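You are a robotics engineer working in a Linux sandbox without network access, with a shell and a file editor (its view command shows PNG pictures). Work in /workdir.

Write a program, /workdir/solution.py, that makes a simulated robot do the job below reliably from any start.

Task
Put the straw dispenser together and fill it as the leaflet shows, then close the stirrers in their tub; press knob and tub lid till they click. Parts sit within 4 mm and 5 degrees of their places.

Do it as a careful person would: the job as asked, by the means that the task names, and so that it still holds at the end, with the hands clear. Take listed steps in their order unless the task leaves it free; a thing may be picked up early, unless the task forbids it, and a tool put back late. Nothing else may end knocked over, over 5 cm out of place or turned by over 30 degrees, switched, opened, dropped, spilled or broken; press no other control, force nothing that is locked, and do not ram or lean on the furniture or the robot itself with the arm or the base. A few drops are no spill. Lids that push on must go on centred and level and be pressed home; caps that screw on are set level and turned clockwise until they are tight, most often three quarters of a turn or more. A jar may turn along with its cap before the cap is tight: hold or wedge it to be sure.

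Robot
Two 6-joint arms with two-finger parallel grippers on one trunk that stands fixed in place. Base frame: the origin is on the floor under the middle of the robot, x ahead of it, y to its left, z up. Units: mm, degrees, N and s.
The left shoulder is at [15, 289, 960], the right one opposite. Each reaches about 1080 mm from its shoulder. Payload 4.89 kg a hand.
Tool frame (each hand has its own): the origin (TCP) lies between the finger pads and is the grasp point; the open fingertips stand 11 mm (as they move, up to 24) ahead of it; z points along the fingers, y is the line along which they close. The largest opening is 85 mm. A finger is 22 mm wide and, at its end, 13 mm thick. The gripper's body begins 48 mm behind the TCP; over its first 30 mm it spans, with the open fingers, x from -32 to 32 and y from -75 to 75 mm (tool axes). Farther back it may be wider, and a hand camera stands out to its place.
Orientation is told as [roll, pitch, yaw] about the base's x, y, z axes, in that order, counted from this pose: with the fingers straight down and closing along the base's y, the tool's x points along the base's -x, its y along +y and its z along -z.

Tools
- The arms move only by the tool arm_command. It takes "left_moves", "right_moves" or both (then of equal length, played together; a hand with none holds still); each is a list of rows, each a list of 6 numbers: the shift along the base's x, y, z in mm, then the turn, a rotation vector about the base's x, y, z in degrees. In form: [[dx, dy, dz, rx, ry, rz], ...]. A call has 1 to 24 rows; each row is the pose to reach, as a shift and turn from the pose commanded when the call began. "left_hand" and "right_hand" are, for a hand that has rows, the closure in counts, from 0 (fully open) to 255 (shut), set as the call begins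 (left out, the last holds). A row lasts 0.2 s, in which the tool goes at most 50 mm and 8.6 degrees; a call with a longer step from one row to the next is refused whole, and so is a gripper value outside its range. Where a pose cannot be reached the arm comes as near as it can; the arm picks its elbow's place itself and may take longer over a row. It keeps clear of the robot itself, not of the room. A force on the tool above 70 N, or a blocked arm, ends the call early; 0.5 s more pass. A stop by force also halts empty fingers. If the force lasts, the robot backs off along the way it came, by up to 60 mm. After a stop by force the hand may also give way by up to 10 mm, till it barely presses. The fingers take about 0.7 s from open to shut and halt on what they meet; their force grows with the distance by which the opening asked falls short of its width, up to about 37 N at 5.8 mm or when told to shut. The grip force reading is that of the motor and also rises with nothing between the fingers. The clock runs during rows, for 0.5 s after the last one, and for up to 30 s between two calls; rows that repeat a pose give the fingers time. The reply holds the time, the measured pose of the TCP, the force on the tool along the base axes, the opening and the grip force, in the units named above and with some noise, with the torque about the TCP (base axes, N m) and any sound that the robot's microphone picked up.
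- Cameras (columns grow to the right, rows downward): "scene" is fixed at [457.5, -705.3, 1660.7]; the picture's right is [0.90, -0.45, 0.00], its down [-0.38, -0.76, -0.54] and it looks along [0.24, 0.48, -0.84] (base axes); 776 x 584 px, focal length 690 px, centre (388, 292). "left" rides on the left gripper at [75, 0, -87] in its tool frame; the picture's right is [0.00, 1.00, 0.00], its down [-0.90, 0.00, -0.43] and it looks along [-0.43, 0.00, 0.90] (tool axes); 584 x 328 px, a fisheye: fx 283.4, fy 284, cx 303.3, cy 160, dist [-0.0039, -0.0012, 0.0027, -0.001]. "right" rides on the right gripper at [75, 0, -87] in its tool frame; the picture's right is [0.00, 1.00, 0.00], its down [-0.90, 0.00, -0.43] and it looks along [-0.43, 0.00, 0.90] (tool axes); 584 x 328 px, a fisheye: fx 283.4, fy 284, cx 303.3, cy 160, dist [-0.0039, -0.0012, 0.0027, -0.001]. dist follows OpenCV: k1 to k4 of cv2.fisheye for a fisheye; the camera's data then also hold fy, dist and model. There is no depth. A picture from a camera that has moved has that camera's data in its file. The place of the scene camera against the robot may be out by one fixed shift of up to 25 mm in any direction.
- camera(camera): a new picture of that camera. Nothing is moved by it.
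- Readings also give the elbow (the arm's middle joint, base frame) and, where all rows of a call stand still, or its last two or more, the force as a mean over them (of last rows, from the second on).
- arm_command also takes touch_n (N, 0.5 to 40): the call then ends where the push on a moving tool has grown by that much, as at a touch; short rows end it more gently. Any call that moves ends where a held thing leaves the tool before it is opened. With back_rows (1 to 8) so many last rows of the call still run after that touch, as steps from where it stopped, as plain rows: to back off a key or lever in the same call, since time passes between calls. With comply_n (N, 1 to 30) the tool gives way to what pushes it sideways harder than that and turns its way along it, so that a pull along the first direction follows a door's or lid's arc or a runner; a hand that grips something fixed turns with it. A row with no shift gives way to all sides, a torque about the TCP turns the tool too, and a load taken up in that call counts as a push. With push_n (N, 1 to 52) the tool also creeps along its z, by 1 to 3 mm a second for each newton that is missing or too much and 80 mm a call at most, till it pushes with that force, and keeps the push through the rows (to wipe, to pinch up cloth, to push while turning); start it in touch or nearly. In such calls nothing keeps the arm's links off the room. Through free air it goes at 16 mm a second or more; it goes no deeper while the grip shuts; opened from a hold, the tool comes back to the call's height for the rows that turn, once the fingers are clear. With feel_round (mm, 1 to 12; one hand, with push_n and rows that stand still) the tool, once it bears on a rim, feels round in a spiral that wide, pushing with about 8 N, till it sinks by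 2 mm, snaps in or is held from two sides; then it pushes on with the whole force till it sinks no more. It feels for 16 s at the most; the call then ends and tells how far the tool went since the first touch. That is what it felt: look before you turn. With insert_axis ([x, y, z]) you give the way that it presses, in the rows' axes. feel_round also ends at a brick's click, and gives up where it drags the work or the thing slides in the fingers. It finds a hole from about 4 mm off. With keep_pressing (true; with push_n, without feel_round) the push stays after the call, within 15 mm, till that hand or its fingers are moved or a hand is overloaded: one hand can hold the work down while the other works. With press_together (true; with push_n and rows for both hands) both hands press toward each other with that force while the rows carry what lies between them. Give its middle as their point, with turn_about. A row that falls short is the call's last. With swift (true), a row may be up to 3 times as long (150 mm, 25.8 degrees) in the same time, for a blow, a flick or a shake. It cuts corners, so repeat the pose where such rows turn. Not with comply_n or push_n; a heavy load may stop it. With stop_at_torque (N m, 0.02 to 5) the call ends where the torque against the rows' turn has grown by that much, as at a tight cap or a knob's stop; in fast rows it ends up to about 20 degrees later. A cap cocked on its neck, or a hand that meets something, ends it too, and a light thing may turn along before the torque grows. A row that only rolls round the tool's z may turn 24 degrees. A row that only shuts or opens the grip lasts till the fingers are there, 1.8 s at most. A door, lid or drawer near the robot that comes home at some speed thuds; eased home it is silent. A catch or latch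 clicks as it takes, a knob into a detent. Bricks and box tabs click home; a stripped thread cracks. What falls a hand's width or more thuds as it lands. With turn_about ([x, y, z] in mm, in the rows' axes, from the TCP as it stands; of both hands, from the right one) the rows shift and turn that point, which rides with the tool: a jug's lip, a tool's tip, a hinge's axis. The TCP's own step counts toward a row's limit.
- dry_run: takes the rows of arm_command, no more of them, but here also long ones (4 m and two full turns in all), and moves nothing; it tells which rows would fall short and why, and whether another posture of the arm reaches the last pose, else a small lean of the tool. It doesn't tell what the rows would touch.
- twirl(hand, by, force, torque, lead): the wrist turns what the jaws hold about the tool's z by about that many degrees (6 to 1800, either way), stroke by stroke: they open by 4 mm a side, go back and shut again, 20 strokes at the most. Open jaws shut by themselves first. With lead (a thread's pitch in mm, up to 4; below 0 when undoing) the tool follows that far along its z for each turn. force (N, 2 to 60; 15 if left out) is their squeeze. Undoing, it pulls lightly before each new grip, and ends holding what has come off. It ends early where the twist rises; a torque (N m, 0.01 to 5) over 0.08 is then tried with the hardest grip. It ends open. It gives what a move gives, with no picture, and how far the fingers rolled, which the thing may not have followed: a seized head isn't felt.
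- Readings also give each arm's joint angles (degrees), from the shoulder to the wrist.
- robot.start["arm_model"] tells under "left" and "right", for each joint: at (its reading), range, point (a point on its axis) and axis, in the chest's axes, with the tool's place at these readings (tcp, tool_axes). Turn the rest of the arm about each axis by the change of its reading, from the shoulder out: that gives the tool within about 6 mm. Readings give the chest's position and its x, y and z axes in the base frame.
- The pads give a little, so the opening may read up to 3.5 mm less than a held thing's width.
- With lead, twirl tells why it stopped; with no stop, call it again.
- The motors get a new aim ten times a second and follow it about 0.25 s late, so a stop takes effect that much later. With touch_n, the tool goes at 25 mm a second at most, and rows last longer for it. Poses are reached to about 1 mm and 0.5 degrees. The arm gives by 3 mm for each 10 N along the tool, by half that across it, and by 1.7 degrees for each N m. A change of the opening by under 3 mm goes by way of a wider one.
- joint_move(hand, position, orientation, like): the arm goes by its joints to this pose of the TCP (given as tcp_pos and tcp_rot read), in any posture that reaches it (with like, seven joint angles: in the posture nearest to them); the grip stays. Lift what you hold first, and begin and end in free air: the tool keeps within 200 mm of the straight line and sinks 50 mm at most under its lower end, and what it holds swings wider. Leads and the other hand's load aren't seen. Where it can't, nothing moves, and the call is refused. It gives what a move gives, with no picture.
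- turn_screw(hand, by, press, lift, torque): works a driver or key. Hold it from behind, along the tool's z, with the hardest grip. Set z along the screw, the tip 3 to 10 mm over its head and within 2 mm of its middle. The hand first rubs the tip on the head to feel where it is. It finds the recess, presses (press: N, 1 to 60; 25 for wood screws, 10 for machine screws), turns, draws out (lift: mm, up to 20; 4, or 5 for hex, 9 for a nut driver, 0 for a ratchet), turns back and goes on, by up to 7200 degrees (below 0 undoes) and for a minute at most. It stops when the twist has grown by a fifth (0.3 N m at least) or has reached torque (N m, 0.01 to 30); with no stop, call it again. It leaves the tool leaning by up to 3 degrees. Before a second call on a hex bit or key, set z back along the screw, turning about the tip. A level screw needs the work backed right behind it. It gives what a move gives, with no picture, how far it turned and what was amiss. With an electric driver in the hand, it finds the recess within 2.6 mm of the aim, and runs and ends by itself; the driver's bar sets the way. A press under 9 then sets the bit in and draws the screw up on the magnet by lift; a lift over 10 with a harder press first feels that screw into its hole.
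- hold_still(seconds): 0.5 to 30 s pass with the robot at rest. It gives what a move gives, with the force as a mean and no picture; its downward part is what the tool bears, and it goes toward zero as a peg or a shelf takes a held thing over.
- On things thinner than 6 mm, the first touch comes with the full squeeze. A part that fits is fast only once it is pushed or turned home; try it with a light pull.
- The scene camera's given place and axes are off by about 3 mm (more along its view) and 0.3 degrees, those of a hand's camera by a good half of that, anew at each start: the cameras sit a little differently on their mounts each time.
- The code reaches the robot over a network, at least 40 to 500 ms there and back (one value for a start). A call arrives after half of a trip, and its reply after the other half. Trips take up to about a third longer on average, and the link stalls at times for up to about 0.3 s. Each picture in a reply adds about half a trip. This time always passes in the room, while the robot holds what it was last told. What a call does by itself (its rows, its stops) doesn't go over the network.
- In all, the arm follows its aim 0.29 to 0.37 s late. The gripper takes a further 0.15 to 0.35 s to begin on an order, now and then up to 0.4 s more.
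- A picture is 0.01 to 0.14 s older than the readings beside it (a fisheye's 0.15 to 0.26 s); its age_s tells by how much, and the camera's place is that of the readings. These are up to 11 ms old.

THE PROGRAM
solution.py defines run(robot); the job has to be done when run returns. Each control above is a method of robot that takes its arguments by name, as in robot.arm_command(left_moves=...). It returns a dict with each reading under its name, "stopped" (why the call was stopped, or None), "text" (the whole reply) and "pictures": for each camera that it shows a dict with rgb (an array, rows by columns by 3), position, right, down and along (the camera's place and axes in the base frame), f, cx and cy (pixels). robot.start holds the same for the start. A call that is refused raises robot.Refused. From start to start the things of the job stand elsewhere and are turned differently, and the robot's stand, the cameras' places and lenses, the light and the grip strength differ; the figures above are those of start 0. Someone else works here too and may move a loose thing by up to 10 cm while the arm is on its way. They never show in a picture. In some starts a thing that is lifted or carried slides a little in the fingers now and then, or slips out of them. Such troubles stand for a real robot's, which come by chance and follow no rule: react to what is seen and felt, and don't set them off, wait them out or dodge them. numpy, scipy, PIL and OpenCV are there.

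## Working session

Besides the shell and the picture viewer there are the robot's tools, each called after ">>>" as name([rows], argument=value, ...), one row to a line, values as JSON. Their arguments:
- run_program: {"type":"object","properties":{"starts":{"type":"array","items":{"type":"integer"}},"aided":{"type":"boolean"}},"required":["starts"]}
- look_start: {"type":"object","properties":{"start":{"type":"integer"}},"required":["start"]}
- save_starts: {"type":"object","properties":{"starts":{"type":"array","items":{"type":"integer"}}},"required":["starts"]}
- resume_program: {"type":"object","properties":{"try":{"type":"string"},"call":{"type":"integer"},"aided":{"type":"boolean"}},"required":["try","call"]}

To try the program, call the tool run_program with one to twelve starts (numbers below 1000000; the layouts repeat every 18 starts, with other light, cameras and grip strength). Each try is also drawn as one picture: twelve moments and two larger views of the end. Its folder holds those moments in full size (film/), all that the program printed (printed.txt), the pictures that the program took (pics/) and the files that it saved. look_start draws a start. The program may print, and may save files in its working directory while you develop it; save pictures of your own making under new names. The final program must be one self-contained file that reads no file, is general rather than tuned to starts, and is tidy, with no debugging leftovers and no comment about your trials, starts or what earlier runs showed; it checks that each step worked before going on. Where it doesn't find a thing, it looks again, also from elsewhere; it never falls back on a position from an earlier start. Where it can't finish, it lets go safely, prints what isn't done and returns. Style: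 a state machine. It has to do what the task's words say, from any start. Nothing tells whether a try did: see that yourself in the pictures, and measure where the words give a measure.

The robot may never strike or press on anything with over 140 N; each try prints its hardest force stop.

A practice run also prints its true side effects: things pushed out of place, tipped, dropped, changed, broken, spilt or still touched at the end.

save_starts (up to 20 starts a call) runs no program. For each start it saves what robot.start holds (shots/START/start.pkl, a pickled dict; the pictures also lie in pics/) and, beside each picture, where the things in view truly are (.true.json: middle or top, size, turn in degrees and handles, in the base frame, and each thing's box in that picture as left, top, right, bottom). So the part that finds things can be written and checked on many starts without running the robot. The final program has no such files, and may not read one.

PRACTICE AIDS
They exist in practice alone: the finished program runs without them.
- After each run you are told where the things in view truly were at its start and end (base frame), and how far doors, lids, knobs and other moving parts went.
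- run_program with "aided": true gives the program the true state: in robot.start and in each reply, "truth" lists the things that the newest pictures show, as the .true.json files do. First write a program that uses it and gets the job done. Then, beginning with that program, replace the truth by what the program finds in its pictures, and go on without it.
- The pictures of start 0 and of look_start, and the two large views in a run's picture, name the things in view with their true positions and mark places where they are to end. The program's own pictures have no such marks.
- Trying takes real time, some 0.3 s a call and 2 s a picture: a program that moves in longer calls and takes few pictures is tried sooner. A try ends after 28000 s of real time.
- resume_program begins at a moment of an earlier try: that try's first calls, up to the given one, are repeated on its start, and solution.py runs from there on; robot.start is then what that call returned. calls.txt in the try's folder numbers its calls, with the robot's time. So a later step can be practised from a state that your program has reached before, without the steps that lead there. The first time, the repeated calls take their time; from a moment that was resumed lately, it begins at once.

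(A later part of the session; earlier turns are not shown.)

View /workdir/v/a.png

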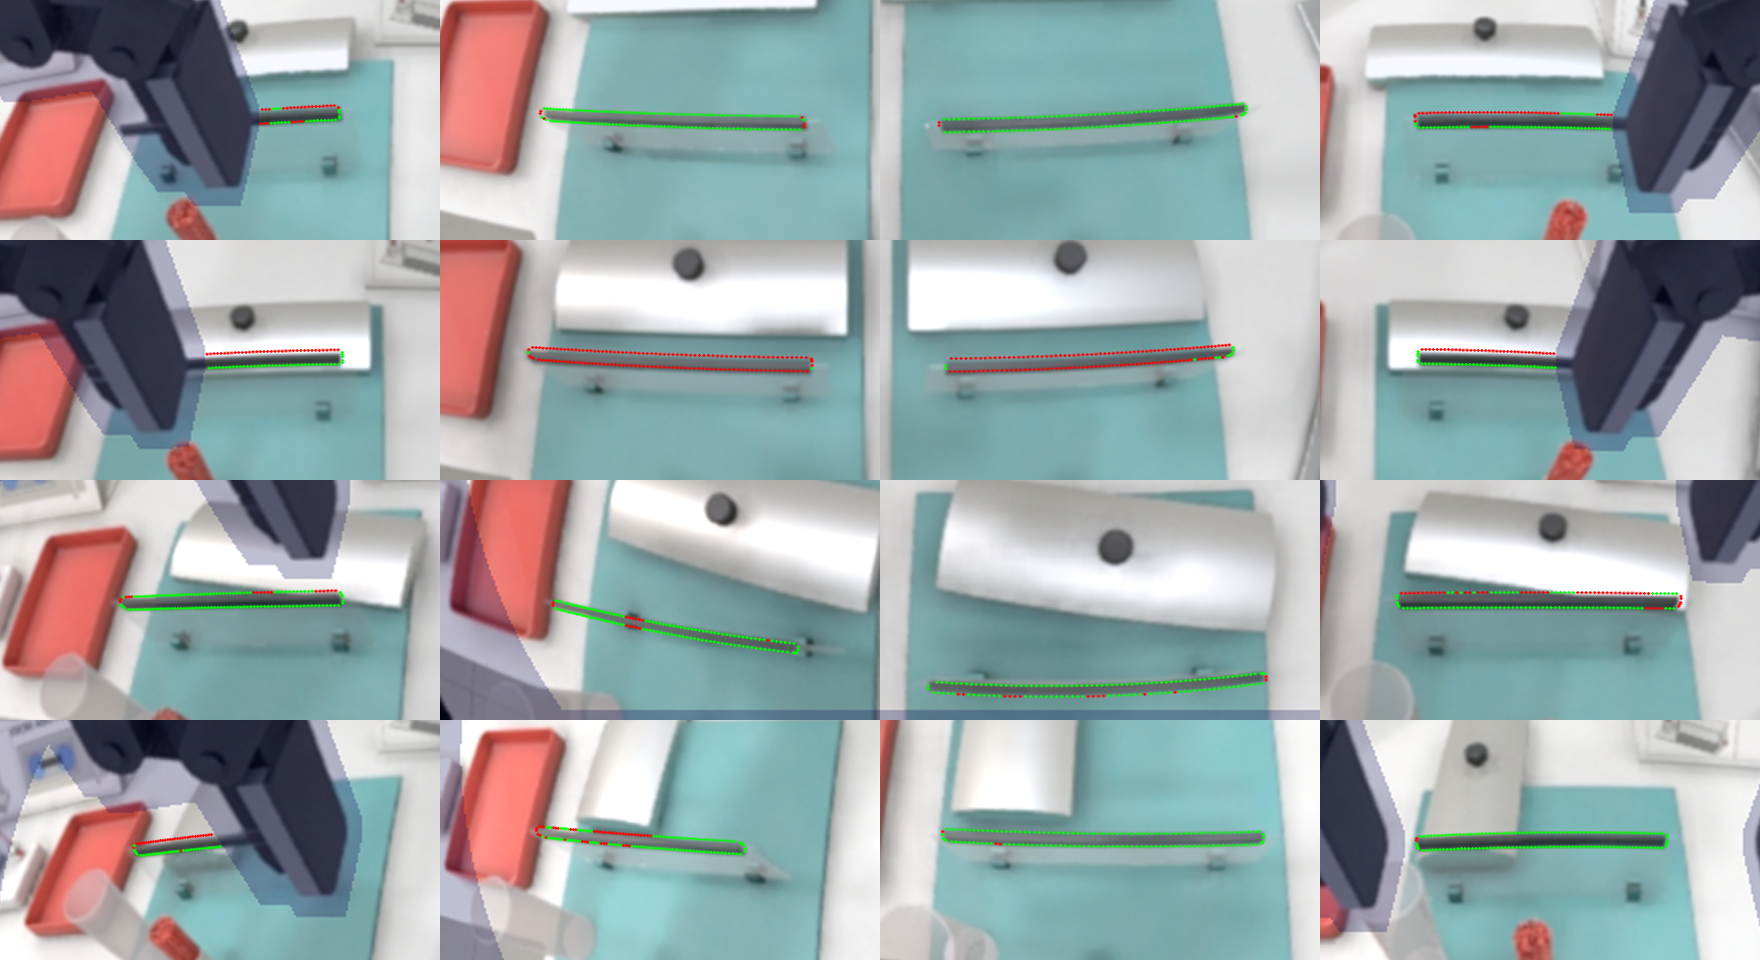

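```bash
cd /workdir && ls -la . dev src runs | head -120 && cat src/10_geom.py src/20_shapes.py
```

```text
.:
total 44
drwxr-xr-x 10 agent agent 4096 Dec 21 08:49 .
drwxr-xr-x 22 root  root  4096 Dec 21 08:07 ..
drwxr-xr-x  2 agent agent 4096 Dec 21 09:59 __pycache__
drwxr-xr-x  2 agent agent 4096 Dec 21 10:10 dev
drwxr-xr-x  2 agent agent 4096 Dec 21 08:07 pics
drwxr-xr-x 35 agent agent 4096 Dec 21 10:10 runs
drwxr-xr-x 20 agent agent 4096 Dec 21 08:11 shots
-rw-r--r--  1 agent agent 2232 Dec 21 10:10 solution.py
drwxr-xr-x  2 agent agent 4096 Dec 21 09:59 src
drwxr-xr-x  3 agent agent 4096 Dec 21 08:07 start0
drwxr-xr-x  2 agent agent 4096 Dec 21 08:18 v

dev:
total 120
drwxr-xr-x  2 agent agent 4096 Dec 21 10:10 .
drwxr-xr-x 10 agent agent 4096 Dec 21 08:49 ..
-rw-r--r--  1 agent agent 3902 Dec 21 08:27 base.py
-rwxr-xr-x  1 agent agent  172 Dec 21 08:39 build.sh
-rw-r--r--  1 agent agent  510 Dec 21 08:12 e1.py
-rw-r--r--  1 agent agent  531 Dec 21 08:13 e2.py
-rw-r--r--  1 agent agent 1298 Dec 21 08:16 e3.py
-rw-r--r--  1 agent agent 2031 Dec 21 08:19 e4.py
-rw-r--r--  1 agent agent 1042 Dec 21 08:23 e5.py
-rw-r--r--  1 agent agent 1100 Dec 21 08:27 e6.py
-rw-r--r--  1 agent agent  554 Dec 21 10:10 e7.py
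-rw-r--r--  1 agent agent 1443 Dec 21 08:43 layouts.py
-rw-r--r--  1 agent agent 3013 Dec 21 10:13 lib.py
-rw-r--r--  1 agent agent 2675 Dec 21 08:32 m_case.py
-rw-r--r--  1 agent agent 2084 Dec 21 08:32 m_parts.py
-rw-r--r--  1 agent agent 3077 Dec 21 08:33 m_parts2.py
-rw-r--r--  1 agent agent 4659 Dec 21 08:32 meas.py
-rw-r--r--  1 agent agent  729 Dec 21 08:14 mont.py
-rw-r--r--  1 agent agent 1266 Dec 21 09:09 r1.py
-rw-r--r--  1 agent agent  475 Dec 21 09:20 r2.py
-rw-r--r--  1 agent agent  811 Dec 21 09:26 sv.py
-rw-r--r--  1 agent agent 1026 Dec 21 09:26 t1.py
-rw-r--r--  1 agent agent  679 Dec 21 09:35 t2.py
-rw-r--r--  1 agent agent 1019 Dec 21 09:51 t3.py
-rw-r--r--  1 agent agent 5866 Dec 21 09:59 trace.py
-rw-r--r--  1 agent agent 1751 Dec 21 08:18 vis.py
-rw-r--r--  1 agent agent 7237 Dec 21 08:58 x1.py

runs:
total 140
drwxr-xr-x 35 agent agent 4096 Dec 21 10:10 .
drwxr-xr-x 10 agent agent 4096 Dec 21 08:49 ..
drwxr-xr-x  4 agent agent 4096 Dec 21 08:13 002_start0
drwxr-xr-x  4 agent agent 4096 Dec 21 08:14 003_start13
drwxr-xr-x  4 agent agent 4096 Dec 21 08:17 004_start4
drwxr-xr-x  4 agent agent 4096 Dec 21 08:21 005_start4
drwxr-xr-x  4 agent agent 4096 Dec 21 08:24 006_start4
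drwxr-xr-x  4 agent agent 4096 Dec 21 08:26 007_start4
drwxr-xr-x  4 agent agent 4096 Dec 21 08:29 008_start4
drwxr-xr-x  4 agent agent 4096 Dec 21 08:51 009_start15
drwxr-xr-x  4 agent agent 4096 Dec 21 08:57 010_start15
drwxr-xr-x  4 agent agent 4096 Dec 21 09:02 011_start15
drwxr-xr-x  4 agent agent 4096 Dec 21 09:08 012_start15
drwxr-xr-x  4 agent agent 4096 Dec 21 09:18 013_start15
drwxr-xr-x  4 agent agent 4096 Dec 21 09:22 014_start18
drwxr-xr-x  4 agent agent 4096 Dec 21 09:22 014_start19
drwxr-xr-x  4 agent agent 4096 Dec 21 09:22 014_start20
drwxr-xr-x  4 agent agent 4096 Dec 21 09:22 014_start21
drwxr-xr-x  4 agent agent 4096 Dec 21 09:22 014_start22
drwxr-xr-x  4 agent agent 4096 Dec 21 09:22 014_start23
drwxr-xr-x  4 agent agent 4096 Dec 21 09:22 014_start24
drwxr-xr-x  4 agent agent 4096 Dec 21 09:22 014_start25
drwxr-xr-x  4 agent agent 4096 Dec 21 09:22 014_start26
drwxr-xr-x  4 agent agent 4096 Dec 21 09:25 015_start27
drwxr-xr-x  4 agent agent 4096 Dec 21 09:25 015_start28
drwxr-xr-x  4 agent agent 4096 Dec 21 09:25 015_start29
drwxr-xr-x  4 agent agent 4096 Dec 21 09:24 015_start30
drwxr-xr-x  4 agent agent 4096 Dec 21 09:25 015_start31
drwxr-xr-x  4 agent agent 4096 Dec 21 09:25 015_start32
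drwxr-xr-x  4 agent agent 4096 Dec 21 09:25 015_start33
drwxr-xr-x  4 agent agent 4096 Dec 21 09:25 015_start34
drwxr-xr-x  4 agent agent 4096 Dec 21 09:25 015_start35
drwxr-xr-x  4 agent agent 4096 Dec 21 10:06 016_start19
drwxr-xr-x  4 agent agent 4096 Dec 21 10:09 016_start31
drwxr-xr-x  4 agent agent 4096 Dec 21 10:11 017_start19

src:
total 88
drwxr-xr-x  2 agent agent  4096 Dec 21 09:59 .
drwxr-xr-x 10 agent agent  4096 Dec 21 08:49 ..
-rw-r--r--  1 agent agent  1678 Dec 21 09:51 10_geom.py
-rw-r--r--  1 agent agent 13345 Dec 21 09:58 20_shapes.py
-rw-r--r--  1 agent agent 15374 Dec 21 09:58 30_vision.py
-rw-r--r--  1 agent agent  6304 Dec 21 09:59 40_arm.py
-rw-r--r--  1 agent agent  5808 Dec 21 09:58 50_cell.py
-rw-r--r--  1 agent agent  8860 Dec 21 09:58 60_parts.py
-rw-r--r--  1 agent agent 14316 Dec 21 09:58 70_job.py
import collections
import functools
import itertools
import re

import cv2
import numpy as np
from scipy import fft
from scipy.spatial.transform import Rotation

TABLE = 740.0
BOARD = 748.0
X, Y, Z = np.eye(3)


class Trouble(Exception):
    """A step did not go as it should; the state machine decides what follows."""


# ---------------------------------------------------------------- poses (4 x 4, mm and degrees)

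def shift(x=0.0, y=0.0, z=0.0):
    T = np.eye(4)
    T[:3, 3] = x, y, z
    return T


def turn(x=0.0, y=0.0, z=0.0):
    T = np.eye(4)
    T[:3, :3] = cv2.Rodrigues(np.radians([float(x), float(y), float(z)]))[0]
    return T


def twist(six):
    return shift(*six[:3]) @ turn(*six[3:])


def inv(T):
    U = np.eye(4)
    U[:3, :3] = T[:3, :3].T
    U[:3, 3] = -T[:3, :3].T @ T[:3, 3]
    return U


def place(T, points):
    return points @ T[:3, :3].T + T[:3, 3]


def norm(v):
    return np.linalg.norm(v, axis=-1)


def unit(v):
    v = np.asarray(v, float)
    return v / (norm(v)[..., None] + 1e-12)


def step_between(A, B):
    """Shift and rotation vector, in base axes, that take pose A to pose B."""
    rotation = Rotation.from_matrix(B[:3, :3] @ A[:3, :3].T).as_rotvec(degrees=True)
    return np.r_[B[:3, 3] - A[:3, 3], rotation]


def stepped(T, step):
    U = turn(*step[3:]) @ T
    U[:3, 3] = T[:3, 3] + step[:3]
    return U


def apart(A, B):
    step = step_between(A, B)
    return norm(step[:3]), norm(step[3:])


def heading(T):
    return np.degrees(np.arctan2(T[1, 0], T[0, 0]))


def lean(T):
    return np.degrees(np.arccos(np.clip(T[2, 2], -1, 1)))


def raised(T, height):
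    return shift(z=height) @ T


DOWN = turn(y=180)


# ---------------------------------------------------------------- what the things look like
# An outline is a table with a row for each edge point: its place, the edge's direction,
# a point on the inner side, and the colour step expected inwards (zero: any step will do).

ANY = (0.0, 0.0, 0.0)
DARK = (-0.15, -0.65, -0.2)
LIGHT = (0.4, 0.3, 0.3)
RED = (1.0, -0.5, -0.5)
YELLOW = (0.5, 0.5, -1.0)
TEAL = (-1.0, 0.3, 0.3)


def edge_rows(points, directions, inside, colour):
    rows = np.empty((len(points), 12))
    rows[:, :3], rows[:, 3:6], rows[:, 6:9], rows[:, 9:] = points, directions, inside, colour
    return rows


def line(a, b, colour=ANY, inwards=(0, 0, 0), pitch=5.0):
    a, b = np.array(a, float), np.array(b, float)
    count = max(2, int(norm(b - a) / pitch))
    points = a + (b - a) * ((np.arange(count) + 1) / (count + 1))[:, None]
    return edge_rows(points, unit(b - a), points + inwards, colour)


def circle(centre, radius, axis=Z, colour=ANY, pitch=3.0):
    u = unit(np.cross(axis, Y))
    v = np.cross(axis, u)
    angle = np.linspace(0, 2 * np.pi, max(12, int(2 * np.pi * radius / pitch)), endpoint=False)[:, None]
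    points = centre + radius * (np.cos(angle) * u + np.sin(angle) * v)
    return edge_rows(points, np.cos(angle) * v - np.sin(angle) * u, centre, colour)


def barrel(a, b, radius, eye, colour=ANY, radius_b=None, pitch=4.0, ends=(True, True)):
    """Silhouette of a cylinder or cone from a to b."""
    a, b = np.array(a, float), np.array(b, float)
    radius_b = radius_b or radius
    axis = unit(b - a)
    slope = (radius_b - radius) / norm(b - a)
    along = (eye - a) @ axis
    across = eye - a - along * axis
    edges = [np.empty((0, 12))]
    cos = (radius + slope * along) / (norm(across) + 1e-6)
    if abs(cos) < 1:
        for side in (1, -1):
            out = cos * unit(across) + side * np.sqrt(1 - cos * cos) * np.cross(axis, unit(across))
            edges.append(line(a + radius * out, b + radius_b * out, colour, -out, pitch))
    for centre, r, sign, wanted in ((a, radius, -1, ends[0]), (b, radius_b, 1, ends[1])):
        if wanted:
            rim = circle(centre, r, axis, colour, min(pitch, 3.0))
            wall_seen = np.sum((unit(rim[:, :3] - centre) - slope * axis) * (eye - rim[:, :3]), 1) > 0
            rim[:, 6:9] = (a + b) / 2
            edges.append(rim[wall_seen != (sign * (eye - centre) @ axis > 0)])
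    return np.vstack(edges)


def block(low, high, eye, colour=ANY, pitch=5.0, corner=0.0):
    """Silhouette of a box."""
    bounds = np.array([low, high], float)
    seen = np.array([eye < bounds[0], eye > bounds[1]])
    edges = [np.empty((0, 12))]
    for k, m, n in itertools.product(range(3), range(2), range(2)):
        i, j = (k + 1) % 3, (k + 2) % 3
        if seen[m, i] != seen[n, j] and bounds[1, k] - bounds[0, k] > 2 * corner + 2:
            ends, inwards = np.empty((2, 3)), np.zeros(3)
            ends[:, k], ends[:, i], ends[:, j] = bounds[:, k] + [corner, -corner], bounds[m, i], bounds[n, j]
            inwards[i], inwards[j] = 1 - 2 * m, 1 - 2 * n
            edges.append(line(*ends, colour, inwards, pitch))
    return np.vstack(edges)


def case_outline(eye):
    """Origin: on the table under the middle of the roller; x to the knob, y to the back."""
    edges = [line([-208, y, 6], [121, y, 6], pitch=7) for y in (-63.3, 61.9)]
    edges += [line([x, -63, 6], [x, 62, 6]) for x in (-208.8, 121.3)]
    edges += [line([-112, y, 124.5], [112, y, 124.5], pitch=7) for y in (52.7, 54.9)]
    edges += [circle([-173, 13, 37], r, pitch=5) for r in (24.1, 26.1)]
    edges.append(line([-112, 52.7, 77.8], [112, 52.7, 77.8], DARK, -Y - Z))
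    if eye[1] > 16 - 0.55 * (eye[2] - 57):
        edges.append(line([-112, 16, 57], [112, 16, 57], DARK, Y))
    for side in (1, -1):
        mirror = np.array([side, 1, 1])
        pieces = [([112, 16, 57], [112, 52.7, 77.8], DARK, -side * X), ([118, 54.9, 6], [118, 54.9, 124.5])]
        for x in (112, 118):
            pieces += [([x, 8.5, 124.5], [x, 53, 124.5]), ([x, -26, 124.5], [x, -8.5, 124.5]),
                       ([x, -27.8, 6], [x, -27.8, 123]), ([x, -4.45, 41], [x, -4.45, 117]),
                       ([x, 4.45, 41], [x, 4.45, 117])]
        for y, out in ((-23.4, -1), (-11.8, 1)):
            x = 112 if (eye[1] - y) * out > 0 else 108
            pieces.append(([x, y, 38], [x, y, 117], DARK, -out * Y))
        edges += [line(mirror * a, mirror * b, *rest) for a, b, *rest in pieces]
    return np.vstack(edges)


def case_solids():
    solids = [((-208.8, -63.3, 0), (121.3, 61.9, 8)), ((-118, 52.7, 0), (118, 54.9, 124.5))]
    for x, channel in ((-118, -112), (112, 108)):
        solids += [((x, -27.8, 0), (x + 6, -4.5, 124)), ((x, 4.5, 0), (x + 6, 54.9, 124.5)),
                   ((x, -5, 0), (x + 6, 5, 40.4)), ((channel, -23.4, 36), (channel + 4, -11.8, 118))]
    ramp = shift(0, 16, 57) @ turn(x=29.5)
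    return solids + [((-112, 0, -6), (112, 42, 0), ramp), ((-191, -5, 0), (-155, 31, 37))]


def trough_outline(eye):
    return block((-103.5, -28.2, 0.5), (103.5, 28.2, 16.5), eye, DARK, corner=6)


def roller_outline(eye):
    return np.vstack([barrel(-108 * X, 108 * X, 14.8, eye, DARK),
                      barrel(113 * X, 132 * X, 3.9, eye, ANY, pitch=3, ends=(False, False)),
                      barrel(-121 * X, -112 * X, 3.9, eye, ANY, pitch=3, ends=(False, False))])


def knob_outline(eye):
    """The bore opens towards -x."""
    edges = [barrel(-6.6 * X, 7.4 * X, 15, eye, RED, pitch=2)]
    for x in (-6.6, 7.4):
        rim = circle(x * X, 15, X, RED, 2)
        rim[:, 6:9] = rim[:, :3] * [0, 1, 1]
        faces = np.sum(rim[:, 6:9] * (eye - rim[:, :3]), 1) > 0
        edges = [edges[0][np.abs(edges[0][:, 0] - x) > 0.01]] + edges[1:] + [rim[faces]]
    if unit(eye + 11.6 * X)[0] < -0.3:
        edges.append(circle(-11.6 * X, 4.6, X, DARK, 1.5))
    dark = barrel(-11.6 * X, 11 * X, 15, eye, DARK, pitch=2.5)
    return np.vstack(edges + [dark[np.abs(dark[:, 0] - 0.4) > 8]])


def window_outline(eye):
    return block((-99.7, -2.9, 72), (99.7, 2.9, 83), eye, DARK, pitch=3)


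def straw_outline(eye):
    return barrel(-98.5 * X, 98.5 * X, 5, eye, YELLOW)


def cover_outline(eye):
    edges = [barrel(35 * Z, 46 * Z, 11.8, eye, DARK, pitch=1.5)]
    across = np.linspace(-0.9, 0.9, 19)
    for side in (1, -1):
        low = 0 if eye[1] * side > 46 else 11.5
        edges.append(line([-121, 46 * side, low], [121, 46 * side, low]))
        arch = np.c_[np.full(19, 121.5 * side), 46 * across, 25 - 13.5 * across ** 2]
        edges.append(edge_rows(arch, unit(np.c_[0 * across, np.full(19, 46), -27 * across]), 0, ANY))
        if eye[0] * side > 122:
            edges.append(line([121.5 * side, -46, 0], [121.5 * side, 46, 0]))
    return np.vstack(edges)


def tub_outline(eye):
    return np.vstack([barrel(0 * Z, 114 * Z, 20.7, eye, radius_b=25.2, ends=(False, False)),
                      circle(118 * Z, 25.8, pitch=2), circle(0.5 * Z, 20.7, pitch=4)])


def bundle_outline(eye):
    rows = barrel(18 * Z, 114 * Z, 11.8, eye, RED, pitch=2.5, ends=(False, True))
    return rows[(rows[:, 2] < 40) | (rows[:, 2] > 74)]


def lid_outline(eye):
    return circle(12 * Z, 29.2, Z, LIGHT)


def board_outline(eye):
    return block((-159.5, -134.5, 0.5), (159.5, 134.5, 7.5), eye, TEAL, pitch=8, corner=6)


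def leaflet_outline(eye):
    """Origin: the middle of its foot; x away from the robot."""
    top = np.array([138.0, 0, 263])
    edges = [line(-210 * Y + Z, 210 * Y + Z), line(top - 210 * Y, top + 210 * Y)]
    return np.vstack(edges + [line(y * Y, top + y * Y) for y in (-210, 210)])


def box(low, high, frame=np.eye(4)):
    """A solid: the pose of its middle and its half sizes."""
    low, high = np.array(low, float), np.array(high, float)
    return frame @ shift(*(low + high) / 2), (high - low) / 2


def round_solids(radius, low, high, frame=np.eye(4)):
    half = 0.92 * radius, 0.39 * radius
    return [((-half[0], -half[1], low), (half[0], half[1], high), frame @ turn(z=angle)) for angle in (0, 45, 90, 135)]


def wire(solids, pitch):
    """Points along the edges of solids."""
    points = []
    for frame, half in solids:
        for k, a, b in itertools.product(range(3), (-1, 1), (-1, 1)):
            run = np.linspace(-1, 1, int(2 * half[k] / pitch) + 2)
            points.append(place(frame, np.roll(np.c_[run, a + 0 * run, b + 0 * run], k, 1) * half))
    return np.unique(np.vstack(points).round(1), axis=0)


def moved(T, solids):
    return [(T @ frame, half) for frame, half in solids]


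def gap(these, those, enough=30.0):
    """A lower bound on the distance between two sets of solids, by separating axes."""
    (A, a), (B, b) = ([np.array(column) for column in zip(*solids)] for solids in (these, those))
    offset = B[None, :, :3, 3] - A[:, None, :3, 3]
    A, B = A[:, :3, :3].transpose(0, 2, 1), B[:, :3, :3].transpose(0, 2, 1)
    extent = (np.abs(A) * a[..., None]).sum(1)[:, None] + (np.abs(B) * b[..., None]).sum(1)
    i, j = np.nonzero((np.abs(offset) - extent).max(-1) < enough)
    axes = np.concatenate([A[i], B[j], unit(np.cross(A[i, :, None], B[j, None]).reshape(-1, 9, 3))], 1)
    spans = np.concatenate([A[i] * a[i, :, None], B[j] * b[j, :, None]], 1)
    distance = np.abs(axes @ offset[i, j, :, None])[..., 0] - np.abs(axes @ spans.transpose(0, 2, 1)).sum(-1)
    return distance.max(1).min(initial=enough)


class Shape:
    """levels: heights at which its origin may rest. play: how far a first sighting may be off in each freedom.
    period: the turn about z after which it is the same (0: round). two_ended: it looks much the same turned about."""

    def __init__(self, outline, solids, levels, play, period=360, two_ended=False, hides_itself=False):
        self.outline, self.solids = outline, [box(*solid) for solid in solids]
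        self.levels, self.play = levels, np.array(play, float)
        self.period, self.two_ended, self.hides_itself = period, two_ended, hides_itself
        self.corners = wire(self.solids, 500)
        self.middle = (self.corners.min(0) + self.corners.max(0)) / 2
        self.radius = norm(self.corners[:, :2]).max()


def gap_between(A, B, shape):
    """How far apart two poses of a shape are at its rim, leaving out turns that do not show."""
    period = 180 if shape.two_ended else shape.period or 1e-6
    turned = abs((heading(A) - heading(B) + period / 2) % period - period / 2)
    return norm((A - B)[:2, 3]) + np.radians(turned) * shape.radius


LYING = turn(y=90)
FLAT = (4, 4, 0.2, 0.05, 0.05, 2)
SHAPES = {
    "case": Shape(case_outline, case_solids(), [TABLE], FLAT, hides_itself=True),
    "trough": Shape(trough_outline, [((-104, -29, 0), (104, 29, 2)), ((-104, -29, 0), (104, -26, 17)),
                                     ((-104, 26, 0), (104, 29, 17)), ((-104, -29, 0), (-101, 29, 17)),
                                     ((101, -29, 0), (104, 29, 17))], [TABLE + 5], (4, 4, 3, 4, 4, 3), 180),
    "roller": Shape(roller_outline, round_solids(15, -108, 108, LYING) + [((-122, -3, -3), (134, 3, 3))],
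                    [BOARD + 19, BOARD + 11], (4, 4, 2, 0, 1, 3), two_ended=True),
    "knob": Shape(knob_outline, round_solids(15, -12, 12, LYING), [BOARD + 16.5, TABLE + 15], (4, 4, 1, 0, 1, 10),
                  two_ended=True),
    "window": Shape(window_outline, [((-111, -1.5, 0), (111, 1.5, 83)), ((-100, -3, 72), (100, 3, 83))],
                    [BOARD + 1], (4, 4, 1.5, 0.3, 0.3, 3), 180),
    "straw": Shape(straw_outline, round_solids(5, -98.5, 98.5, LYING), [BOARD + 19, BOARD + 1], (4, 4, 3, 0, 1, 3), 180),
    "cover": Shape(cover_outline, [((-121.5, -46, 0), (121.5, 46, 13)), ((-121.5, -36, 0), (121.5, 36, 19)),
                                   ((-121.5, -22, 0), (121.5, 22, 24.5))] + round_solids(12, 35, 46),
                   [TABLE + 6], (4, 4, 3, 4, 4, 4), 180),
    "tub": Shape(tub_outline, round_solids(23, 0, 60) + round_solids(26, 60, 118), [BOARD], (4, 4, 2, 0.5, 0.5, 0), 0),
    "bundle": Shape(bundle_outline, round_solids(12, 0, 114), [BOARD + 1], (4, 4, 1.5, 0.5, 0.5, 0), 0),
    "lid": Shape(lid_outline, round_solids(29.5, 0, 12), [TABLE + 6], (4, 4, 3, 8, 8, 0), 0),
    "board": Shape(board_outline, [((-160, -135, 0), (160, 135, 8))], [TABLE], FLAT, 180),
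    "leaflet": Shape(leaflet_outline, [((0, -212, 0), (60, 212, 299), turn(y=27.7))], [TABLE], FLAT),
}


def fingertip(opening):
    """How far the fingertips stand ahead of the TCP."""
    return np.sqrt(57.2 ** 2 - (opening / 2 - 5.5) ** 2) - 32.7


@functools.lru_cache(None)
def hand_solids(opening):
    """The gripper in its tool frame."""
    pad, tip = opening / 2, fingertip(opening)
    link = np.degrees(np.arcsin((pad - 5.5) / 57.2))
    finger = [((-11, pad, tip - 38), (11, pad + 6.5, tip)), ((-11, pad + 6, tip - 40), (11, pad + 13, tip - 6)),
              ((-13, pad + 2, tip - 57), (13, pad + 31, tip - 41)), ((-13, 59, -93), (13, 76, -35)),
              ((-19, -7, -6), (19, 7, 58), shift(0, 13, -81) @ turn(x=-link))]
    solids = [box(*b) for b in finger]
    body = [((-16, -22, -100), (16, 22, -49)), ((-20, -60, -100), (20, 60, -75)), ((-55, -18, -122), (-30, 18, -83)),
            ((-14, -17, -27), (14, 17, -1), shift(75, 0, -87) @ turn(y=-25.5))]
    return solids + moved(turn(z=180), solids) + [box(*b) for b in body + round_solids(38, -145, -99)]
```

```bash
cd /workdir && cat src/30_vision.py
```

```text
# ---------------------------------------------------------------- seeing

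def sample(image, uv):
    uv = (uv - 0.5).astype(np.float32)
    return cv2.remap(image, uv[..., 0], uv[..., 1], cv2.INTER_LINEAR, borderMode=cv2.BORDER_REPLICATE)


def hidden(points, eye, solids):
    """Which points have one of the solids between them and the eye."""
    result = np.zeros(len(points), bool)
    for frame, half in solids:
        local = inv(frame)
        start = place(local, points)
        ray = place(local, eye) - start + 1e-9
        enter, leave = (0.6 - half - start) / ray, (half - 0.6 - start) / ray
        near, far = np.minimum(enter, leave).max(1), np.maximum(enter, leave).min(1)
        result |= (far > np.maximum(near, 0)) & (near < 1)
    return result


class Lens:
    """What is learnt about a hand camera: the colour of white and the error of its mount."""

    def __init__(self):
        self.white = None
        self.mount = np.zeros(6)
        self.certainty = np.diag(1 / np.array([2, 2, 2, 0.25, 0.25, 0.25]) ** 2)


class View:
    """A hand camera's picture, with the parts that the gripper hides masked."""

    def __init__(self, picture, lens, tool, opening, others=()):
        self.lens, self.tool, self.others = lens, tool, list(others)
        self.given = shift(*picture["position"])
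        self.given[:3, :3] = np.c_[picture["right"], picture["down"], picture["along"]]
        self.focal = np.array([picture["f"], picture.get("fy", picture["f"])])
        self.centre = np.array([picture["cx"], picture["cy"]])
        self.dist = np.r_[np.asarray(picture["dist"])[::-1], 1]
        rgb = picture["rgb"].astype(np.float32)
        self.free = self.unmasked(rgb.shape[:2], opening)
        if lens.white is None:
            pixels = rgb[self.free > 0]
            low, high = np.percentile(pixels.sum(1), [72, 92])
            lens.white = np.median(pixels[(pixels.sum(1) >= low) & (pixels.sum(1) <= high)], 0)
        self.image = cv2.GaussianBlur(rgb / lens.white, (0, 0), 0.6)

    @property
    def frame(self):
        return self.given @ twist(self.lens.mount)

    def project(self, points):
        local = place(inv(self.frame), points)
        radius = np.hypot(local[..., 0], local[..., 1]) + 1e-9
        angle = np.minimum(np.arctan2(radius, local[..., 2]), 1.5)
        return self.centre + self.focal * local[..., :2] * (angle * np.polyval(self.dist, angle ** 2) / radius)[..., None]

    def unmasked(self, size, opening):
        rows, columns = np.mgrid[:size[0], :size[1]]
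        free = (norm((np.dstack([columns, rows]) - self.centre) / self.focal) < 0.97).astype(np.uint8)
        for solid in hand_solids(opening)[:11]:
            uv = self.project(place(self.tool, wire([solid], 12)))
            cv2.fillConvexPoly(free, cv2.convexHull(uv.astype(np.int32)), 0)
        return cv2.erode(free, np.ones((11, 11), np.uint8), borderValue=0).astype(np.float32)

    def edges(self, shape, T, blockers=()):
        """The outline of a shape at pose T as far as this view can show it, in base coordinates."""
        eye = self.frame[:3, 3]
        rows = shape.outline(place(inv(T), eye))
        rows = np.c_[place(T, rows[:, :3]), rows[:, 3:6] @ T[:3, :3].T, place(T, rows[:, 6:9]), rows[:, 9:]]
        solids = list(blockers) + self.others + (moved(T, shape.solids) if shape.hides_itself else [])
        clear = sample(self.free, self.project(rows[None, :, :3]))[0] > 0.9
        end_on = norm(np.cross(rows[:, 3:6], unit(rows[:, :3] - eye))) < 0.25
        return rows[clear & ~end_on & ~hidden(rows[:, :3], eye, solids)]

    def normals(self, rows):
        """Picture points of edge rows with their tangents and inward normals."""
        uv = self.project(rows[..., :3])
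        tangent = unit(self.project(rows[..., :3] + 0.1 * rows[..., 3:6]) - uv)
        normal = tangent[..., ::-1] * [-1, 1]
        inwards = np.sum((self.project(rows[..., :3] + 0.1 * unit(rows[..., 6:9] - rows[..., :3])) - uv) * normal, -1)
        return uv, tangent, normal * np.where(inwards < 0, -1, 1)[..., None]


def response(step, colour):
    """How well steps in the picture agree with the expected colour steps."""
    return np.where(np.any(colour != 0, -1), np.sum(step * colour, -1), norm(step) / np.sqrt(3))


def tinted(pixels, colour):
    """How far (0 to 1) pixels have the colour that is expected on the inner side of their edge."""
    excess = np.where(colour.max(-1) < 0, 0.62 - pixels.max(-1), np.sum((pixels - 0.5) * colour, -1))
    return np.where(colour.any(-1), np.clip(excess / 0.14, 0, 1), 1)


def match_edges(view, rows, reach):
    """For each edge point the offset, in pixels along its normal, of the likeliest step, and its strength."""
    uv, tangent, normal = view.normals(rows)
    offsets = np.arange(-reach - 1, reach + 1.01, 0.25)
    across = uv[:, None] + offsets[:, None] * normal[:, None]
    profile = np.mean([sample(view.image, across + k * tangent[:, None]) for k in (-1.5, 0, 1.5)], 0)
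    slope = response(profile[:, 4:] - profile[:, :-4], rows[:, None, 9:]) / (0.3 + 0.7 * profile.mean((1, 2))[:, None])
    offsets = offsets[3:-3]
    before, here, after = slope[:, :-2], slope[:, 1:-1], slope[:, 2:]
    peak = (here >= after) & (here > before) & (here > 0.012)
    merit = np.where(peak, np.sqrt(np.abs(here)) * np.exp(-(offsets / reach) ** 2), 0)
    best = np.arange(len(rows)), merit.argmax(1)
    offset = offsets[best[1]] + 0.125 * (before - after)[best] / np.minimum((before - 2 * here + after)[best], -1e-9)
    return uv, normal, np.where(peak[best], offset, reach), np.where(peak[best], here[best], 0)


class Fit:
    """A pose, and the share of the outline that the pictures bear out."""

    def __init__(self, pose, agreeing, count):
        self.pose, self.share, self.merit = pose, agreeing / (count + 3), agreeing - 0.4 * count


CLOSE = (5, 3.5, 2.5, 2, 1.5, 1.5)
ROUGH = (8, 5, 3.5, 2.5, 2, 2)


def refine(shape, guess, views, play, blockers=(), reaches=CLOSE, pivot=np.eye(4), start=None, calibrate=False):
    """Fit a shape's pose to the edges in some views. play: how far each of its six freedoms, taken about the
    pivot, may be off. With calibrate, the mounts of the cameras are fitted along with it."""
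    lenses = list({id(view.lens): view.lens for view in views}.values()) if calibrate else []
    mounts = [lens.mount.copy() for lens in lenses]
    prior = np.zeros((6 + 6 * len(lenses),) * 2)
    prior[:6, :6] = np.diag(1 / np.maximum(play, 1e-3) ** 2)
    for k, lens in enumerate(lenses, 1):
        prior[6 * k:6 * k + 6, 6 * k:6 * k + 6] = lens.certainty
    T = guess if start is None else start
    for reach in reaches:
        errors = [step_between(np.eye(4), inv(guess @ pivot) @ T @ pivot)] + [a.mount - b for a, b in zip(lenses, mounts)]
        information, pull, agreeing, count = prior.copy(), -prior @ np.concatenate(errors), 0, 0
        for view in views:
            rows = view.edges(shape, T, blockers)
            if not len(rows):
                continue
            uv, normal, offset, strength = match_edges(view, rows, reach)
            slope = np.stack([np.sum((view.project(rows[:, :3] + 0.1 * e) - uv) * normal, 1) for e in np.eye(3)], 1) * 10
            jacobian = np.zeros((len(rows), len(prior)))
            movers = [(0, T @ pivot, 1)] + [(6 * k, view.frame, -1) for k, lens in enumerate(lenses, 1) if lens is view.lens]
            for column, frame, sign in movers:
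                torque = np.radians(np.cross(rows[:, :3] - frame[:3, 3], slope))
                jacobian[:, column:column + 6] = sign * np.c_[slope @ frame[:3, :3], torque @ frame[:3, :3]]
            weight = np.minimum(strength / 0.06, 1) / (1 + (offset / (0.3 * reach)) ** 2)
            information += jacobian.T @ (jacobian * weight[:, None])
            pull += jacobian.T @ (offset * weight)
            tint = tinted(sample(view.image, (uv + (offset[:, None] + 2) * normal)[None])[0], rows[:, 9:])
            agreeing += np.sum((np.abs(offset) < 0.7 * reach) * np.minimum(strength / 0.025, 1) * tint)
            count += len(rows)
        change = np.linalg.solve(information, pull)
        T = T @ pivot @ twist(change[:6]) @ inv(pivot)
        for k, lens in enumerate(lenses, 1):
            lens.mount = lens.mount + change[6 * k:6 * k + 6]
    covariance = np.linalg.inv(information)
    for k, lens in enumerate(lenses, 1):
        lens.certainty = np.linalg.inv(covariance[6 * k:6 * k + 6, 6 * k:6 * k + 6])
    return Fit(T, agreeing, count)


def refine_either_way(shape, guess, views, blockers=(), reaches=CLOSE):
    fit = refine(shape, guess, views, shape.play, blockers, reaches)
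    if not shape.two_ended:
        return fit
    turned = refine(shape, fit.pose @ turn(z=180), views, shape.play, blockers, reaches)
    return max(fit, turned, key=lambda way: way.merit)


def scatter(shape, guess, views, play, blockers=(), pivot=np.eye(4)):
    """Try many poses around a guess, closing in on the one whose outline lies best on edges."""
    random = np.random.default_rng(0)
    best, play, frame = np.zeros(6), np.asarray(play, float), guess @ pivot
    for width, blur, tries in ((1.0, 4.0, 1500), (0.35, 2.5, 500), (0.15, 1.5, 400), (0.06, 1.0, 300)):
        trials = best + random.normal(size=(tries, 6)) * play * width
        trials[0] = best
        spin = frame[:3, :3] @ Rotation.from_rotvec(trials[:, 3:], degrees=True).as_matrix()
        origin, back = place(frame, trials[:, :3])[:, None], inv(frame @ twist(best))
        score = -0.02 * np.sum((trials / np.maximum(play, 1e-3)) ** 2, 1)
        for view in views:
            rows = view.edges(shape, frame @ twist(best) @ inv(pivot), blockers)
            rows = rows[::len(rows) // 90 + 1]
            if not len(rows):
                continue
            local = place(back, rows[:, :3]), rows[:, 3:6] @ back[:3, :3].T, place(back, rows[:, 6:9])
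            points, directions, inside = (vectors @ spin.transpose(0, 2, 1) for vectors in local)
            uv, _, normal = view.normals(np.concatenate([points + origin, directions, inside + origin], -1))
            image = cv2.GaussianBlur(view.image, (0, 0), 0.6 * blur)
            inner, outer = sample(image, uv + blur * normal), sample(image, uv - blur * normal)
            contrast = response(inner - outer, rows[:, 9:]) / (0.3 + 0.35 * (inner + outer).mean(-1))
            score += np.mean(np.tanh(contrast / 0.25) * sample(view.free, uv), 1) / len(views)
        best = trials[score.argmax()]
    return frame @ twist(best) @ inv(pivot)


def track(shape, guess, views, play, leeway, blockers=(), pivot=np.eye(4)):
    """Fit a shape at its expected pose, or within the wider leeway where that agrees clearly better."""
    near = refine(shape, guess, views, play, blockers, pivot=pivot)
    start = scatter(shape, guess, views, leeway, blockers, pivot)
    far = refine(shape, guess, views, leeway, blockers, pivot=pivot, start=start)
    return far if far.share > near.share + 0.08 else near


def search(shape, views, height, region, attitude=np.eye(4), yaws=None, keep=3, cell=2.5):
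    """Look for a shape anywhere in a region (x0, x1, y0, y1), its origin at the given height.
    The outline is slid over views from above; returns (score, pose), the best first."""
    rows = shape.outline(place(inv(attitude), 2000 * Z))
    points, inside = place(attitude, rows[:, :3]), place(attitude, rows[:, 6:9])
    normal = np.cross(rows[:, 3:6] @ attitude[:3, :3].T, Z)
    level = norm(normal) > 0.4
    normal = unit(normal) * np.where(np.sum(normal * (inside - points), 1) < 0, -1, 1)[:, None]
    points, normal, colours = points[level], normal[level], rows[level, 9:]
    radius = norm(points[:, :2]).max()
    low = np.array(region[::2]) - radius - 4 * cell
    size = [fft.next_fast_len(int(n)) for n in (np.array(region[1::2]) + radius + 4 * cell - low) / cell]
    ground = np.stack(np.meshgrid(*(a + cell * np.arange(n) for a, n in zip(low, size)), indexing="ij"), -1)
    kinds = np.c_[np.round(points[:, 2] / max(12, np.ptp(points[:, 2]) / 8)), colours]
    layers = []
    for kind in np.unique(kinds, axis=0):
        members = (kinds == kind).all(1)
        plane = np.dstack([ground, np.full(size, height + points[members, 2].mean())])
        total, weights = 0, 1e-3
        for view in views:
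            uv = view.project(plane)
            flat = cv2.GaussianBlur(sample(view.image, uv), (0, 0), 0.8)
            dx, dy = np.gradient(flat, axis=(0, 1))
            gradient = (dx + 1j * dy) / (0.3 + 0.7 * flat.mean(-1, keepdims=True))
            if kind[1:].any():
                field = gradient @ kind[1:]
                field *= cv2.dilate(tinted(flat, kind[1:]), np.ones((5, 5))) / (np.abs(field) + 0.05)
            else:
                field = np.mean(gradient ** 2, -1)
                field = field / (np.abs(field) + 0.02 ** 2)
            ray = view.frame[:3, 3] - plane
            weight = sample(view.free, uv) * (np.abs(ray[..., 2]) / norm(ray)) ** 6
            total, weights = total + weight * field, weights + weight
        layers.append((members, 1 if kind[1:].any() else 2, fft.fft2((total / weights).astype(np.complex64))))
    if yaws is None:
        yaws = np.arange(0, 180 if shape.two_ended else max(shape.period, 1), np.degrees(min(2.2 * cell / radius, 0.2)))
    best, best_yaw = np.full(size, -1.0), np.zeros(size)
    for yaw in yaws:
        spin, spectrum = np.exp(1j * np.radians(yaw)), 0
        for members, power, layer in layers:
            spots = (points[members, 0] + 1j * points[members, 1]) * spin / cell
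            kernel = np.zeros(size, np.complex64)
            np.add.at(kernel, (np.round(spots.real).astype(int), np.round(spots.imag).astype(int)),
                      ((normal[members, 0] + 1j * normal[members, 1]) * spin) ** power)
            spectrum = spectrum + layer * fft.fft2(kernel).conj()
        score = fft.ifft2(spectrum).real / len(points)
        best_yaw[score > best] = yaw
        best = np.maximum(best, score)
    best[((ground < region[::2]) | (ground > region[1::2])).any(-1)] = -1
    found = []
    for _ in range(keep):
        peak = np.unravel_index(best.argmax(), size)
        T = shift(*ground[peak], height) @ turn(z=best_yaw[peak]) @ attitude
        found.append((best[peak], T))
        offset = (ground - ground[peak]) @ turn(z=best_yaw[peak])[:2, :2]
        best[(np.abs(offset) < np.maximum(0.9 * np.abs(points[:, :2]).max(0), 9)).all(-1)] = -1
    return found


def find(shape, views, region, blockers=(), keep=4, yaws=None):
    """Fits of a shape at different places in a region that no blocker takes up, the most convincing first."""
    fits = []
    for level in shape.levels:
        for score, T in search(shape, views, level, region, yaws=yaws, keep=keep, cell=2.5 if shape.radius < 150 else 4):
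            fit = refine_either_way(shape, T, views, blockers, ROUGH)
            if not blockers or gap(moved(fit.pose, shape.solids), blockers) > -6:
                fits.append((fit.share + 0.7 * score, fit))
    distinct = []
    for _, fit in sorted(fits, key=lambda pair: -pair[0]):
        level_with = (moved(raised(other.pose, fit.pose[2, 3] - other.pose[2, 3]), shape.solids) for other in distinct)
        if all(gap(moved(fit.pose, shape.solids), solids) > 3 for solids in level_with):
            distinct.append(fit)
    return distinct
```

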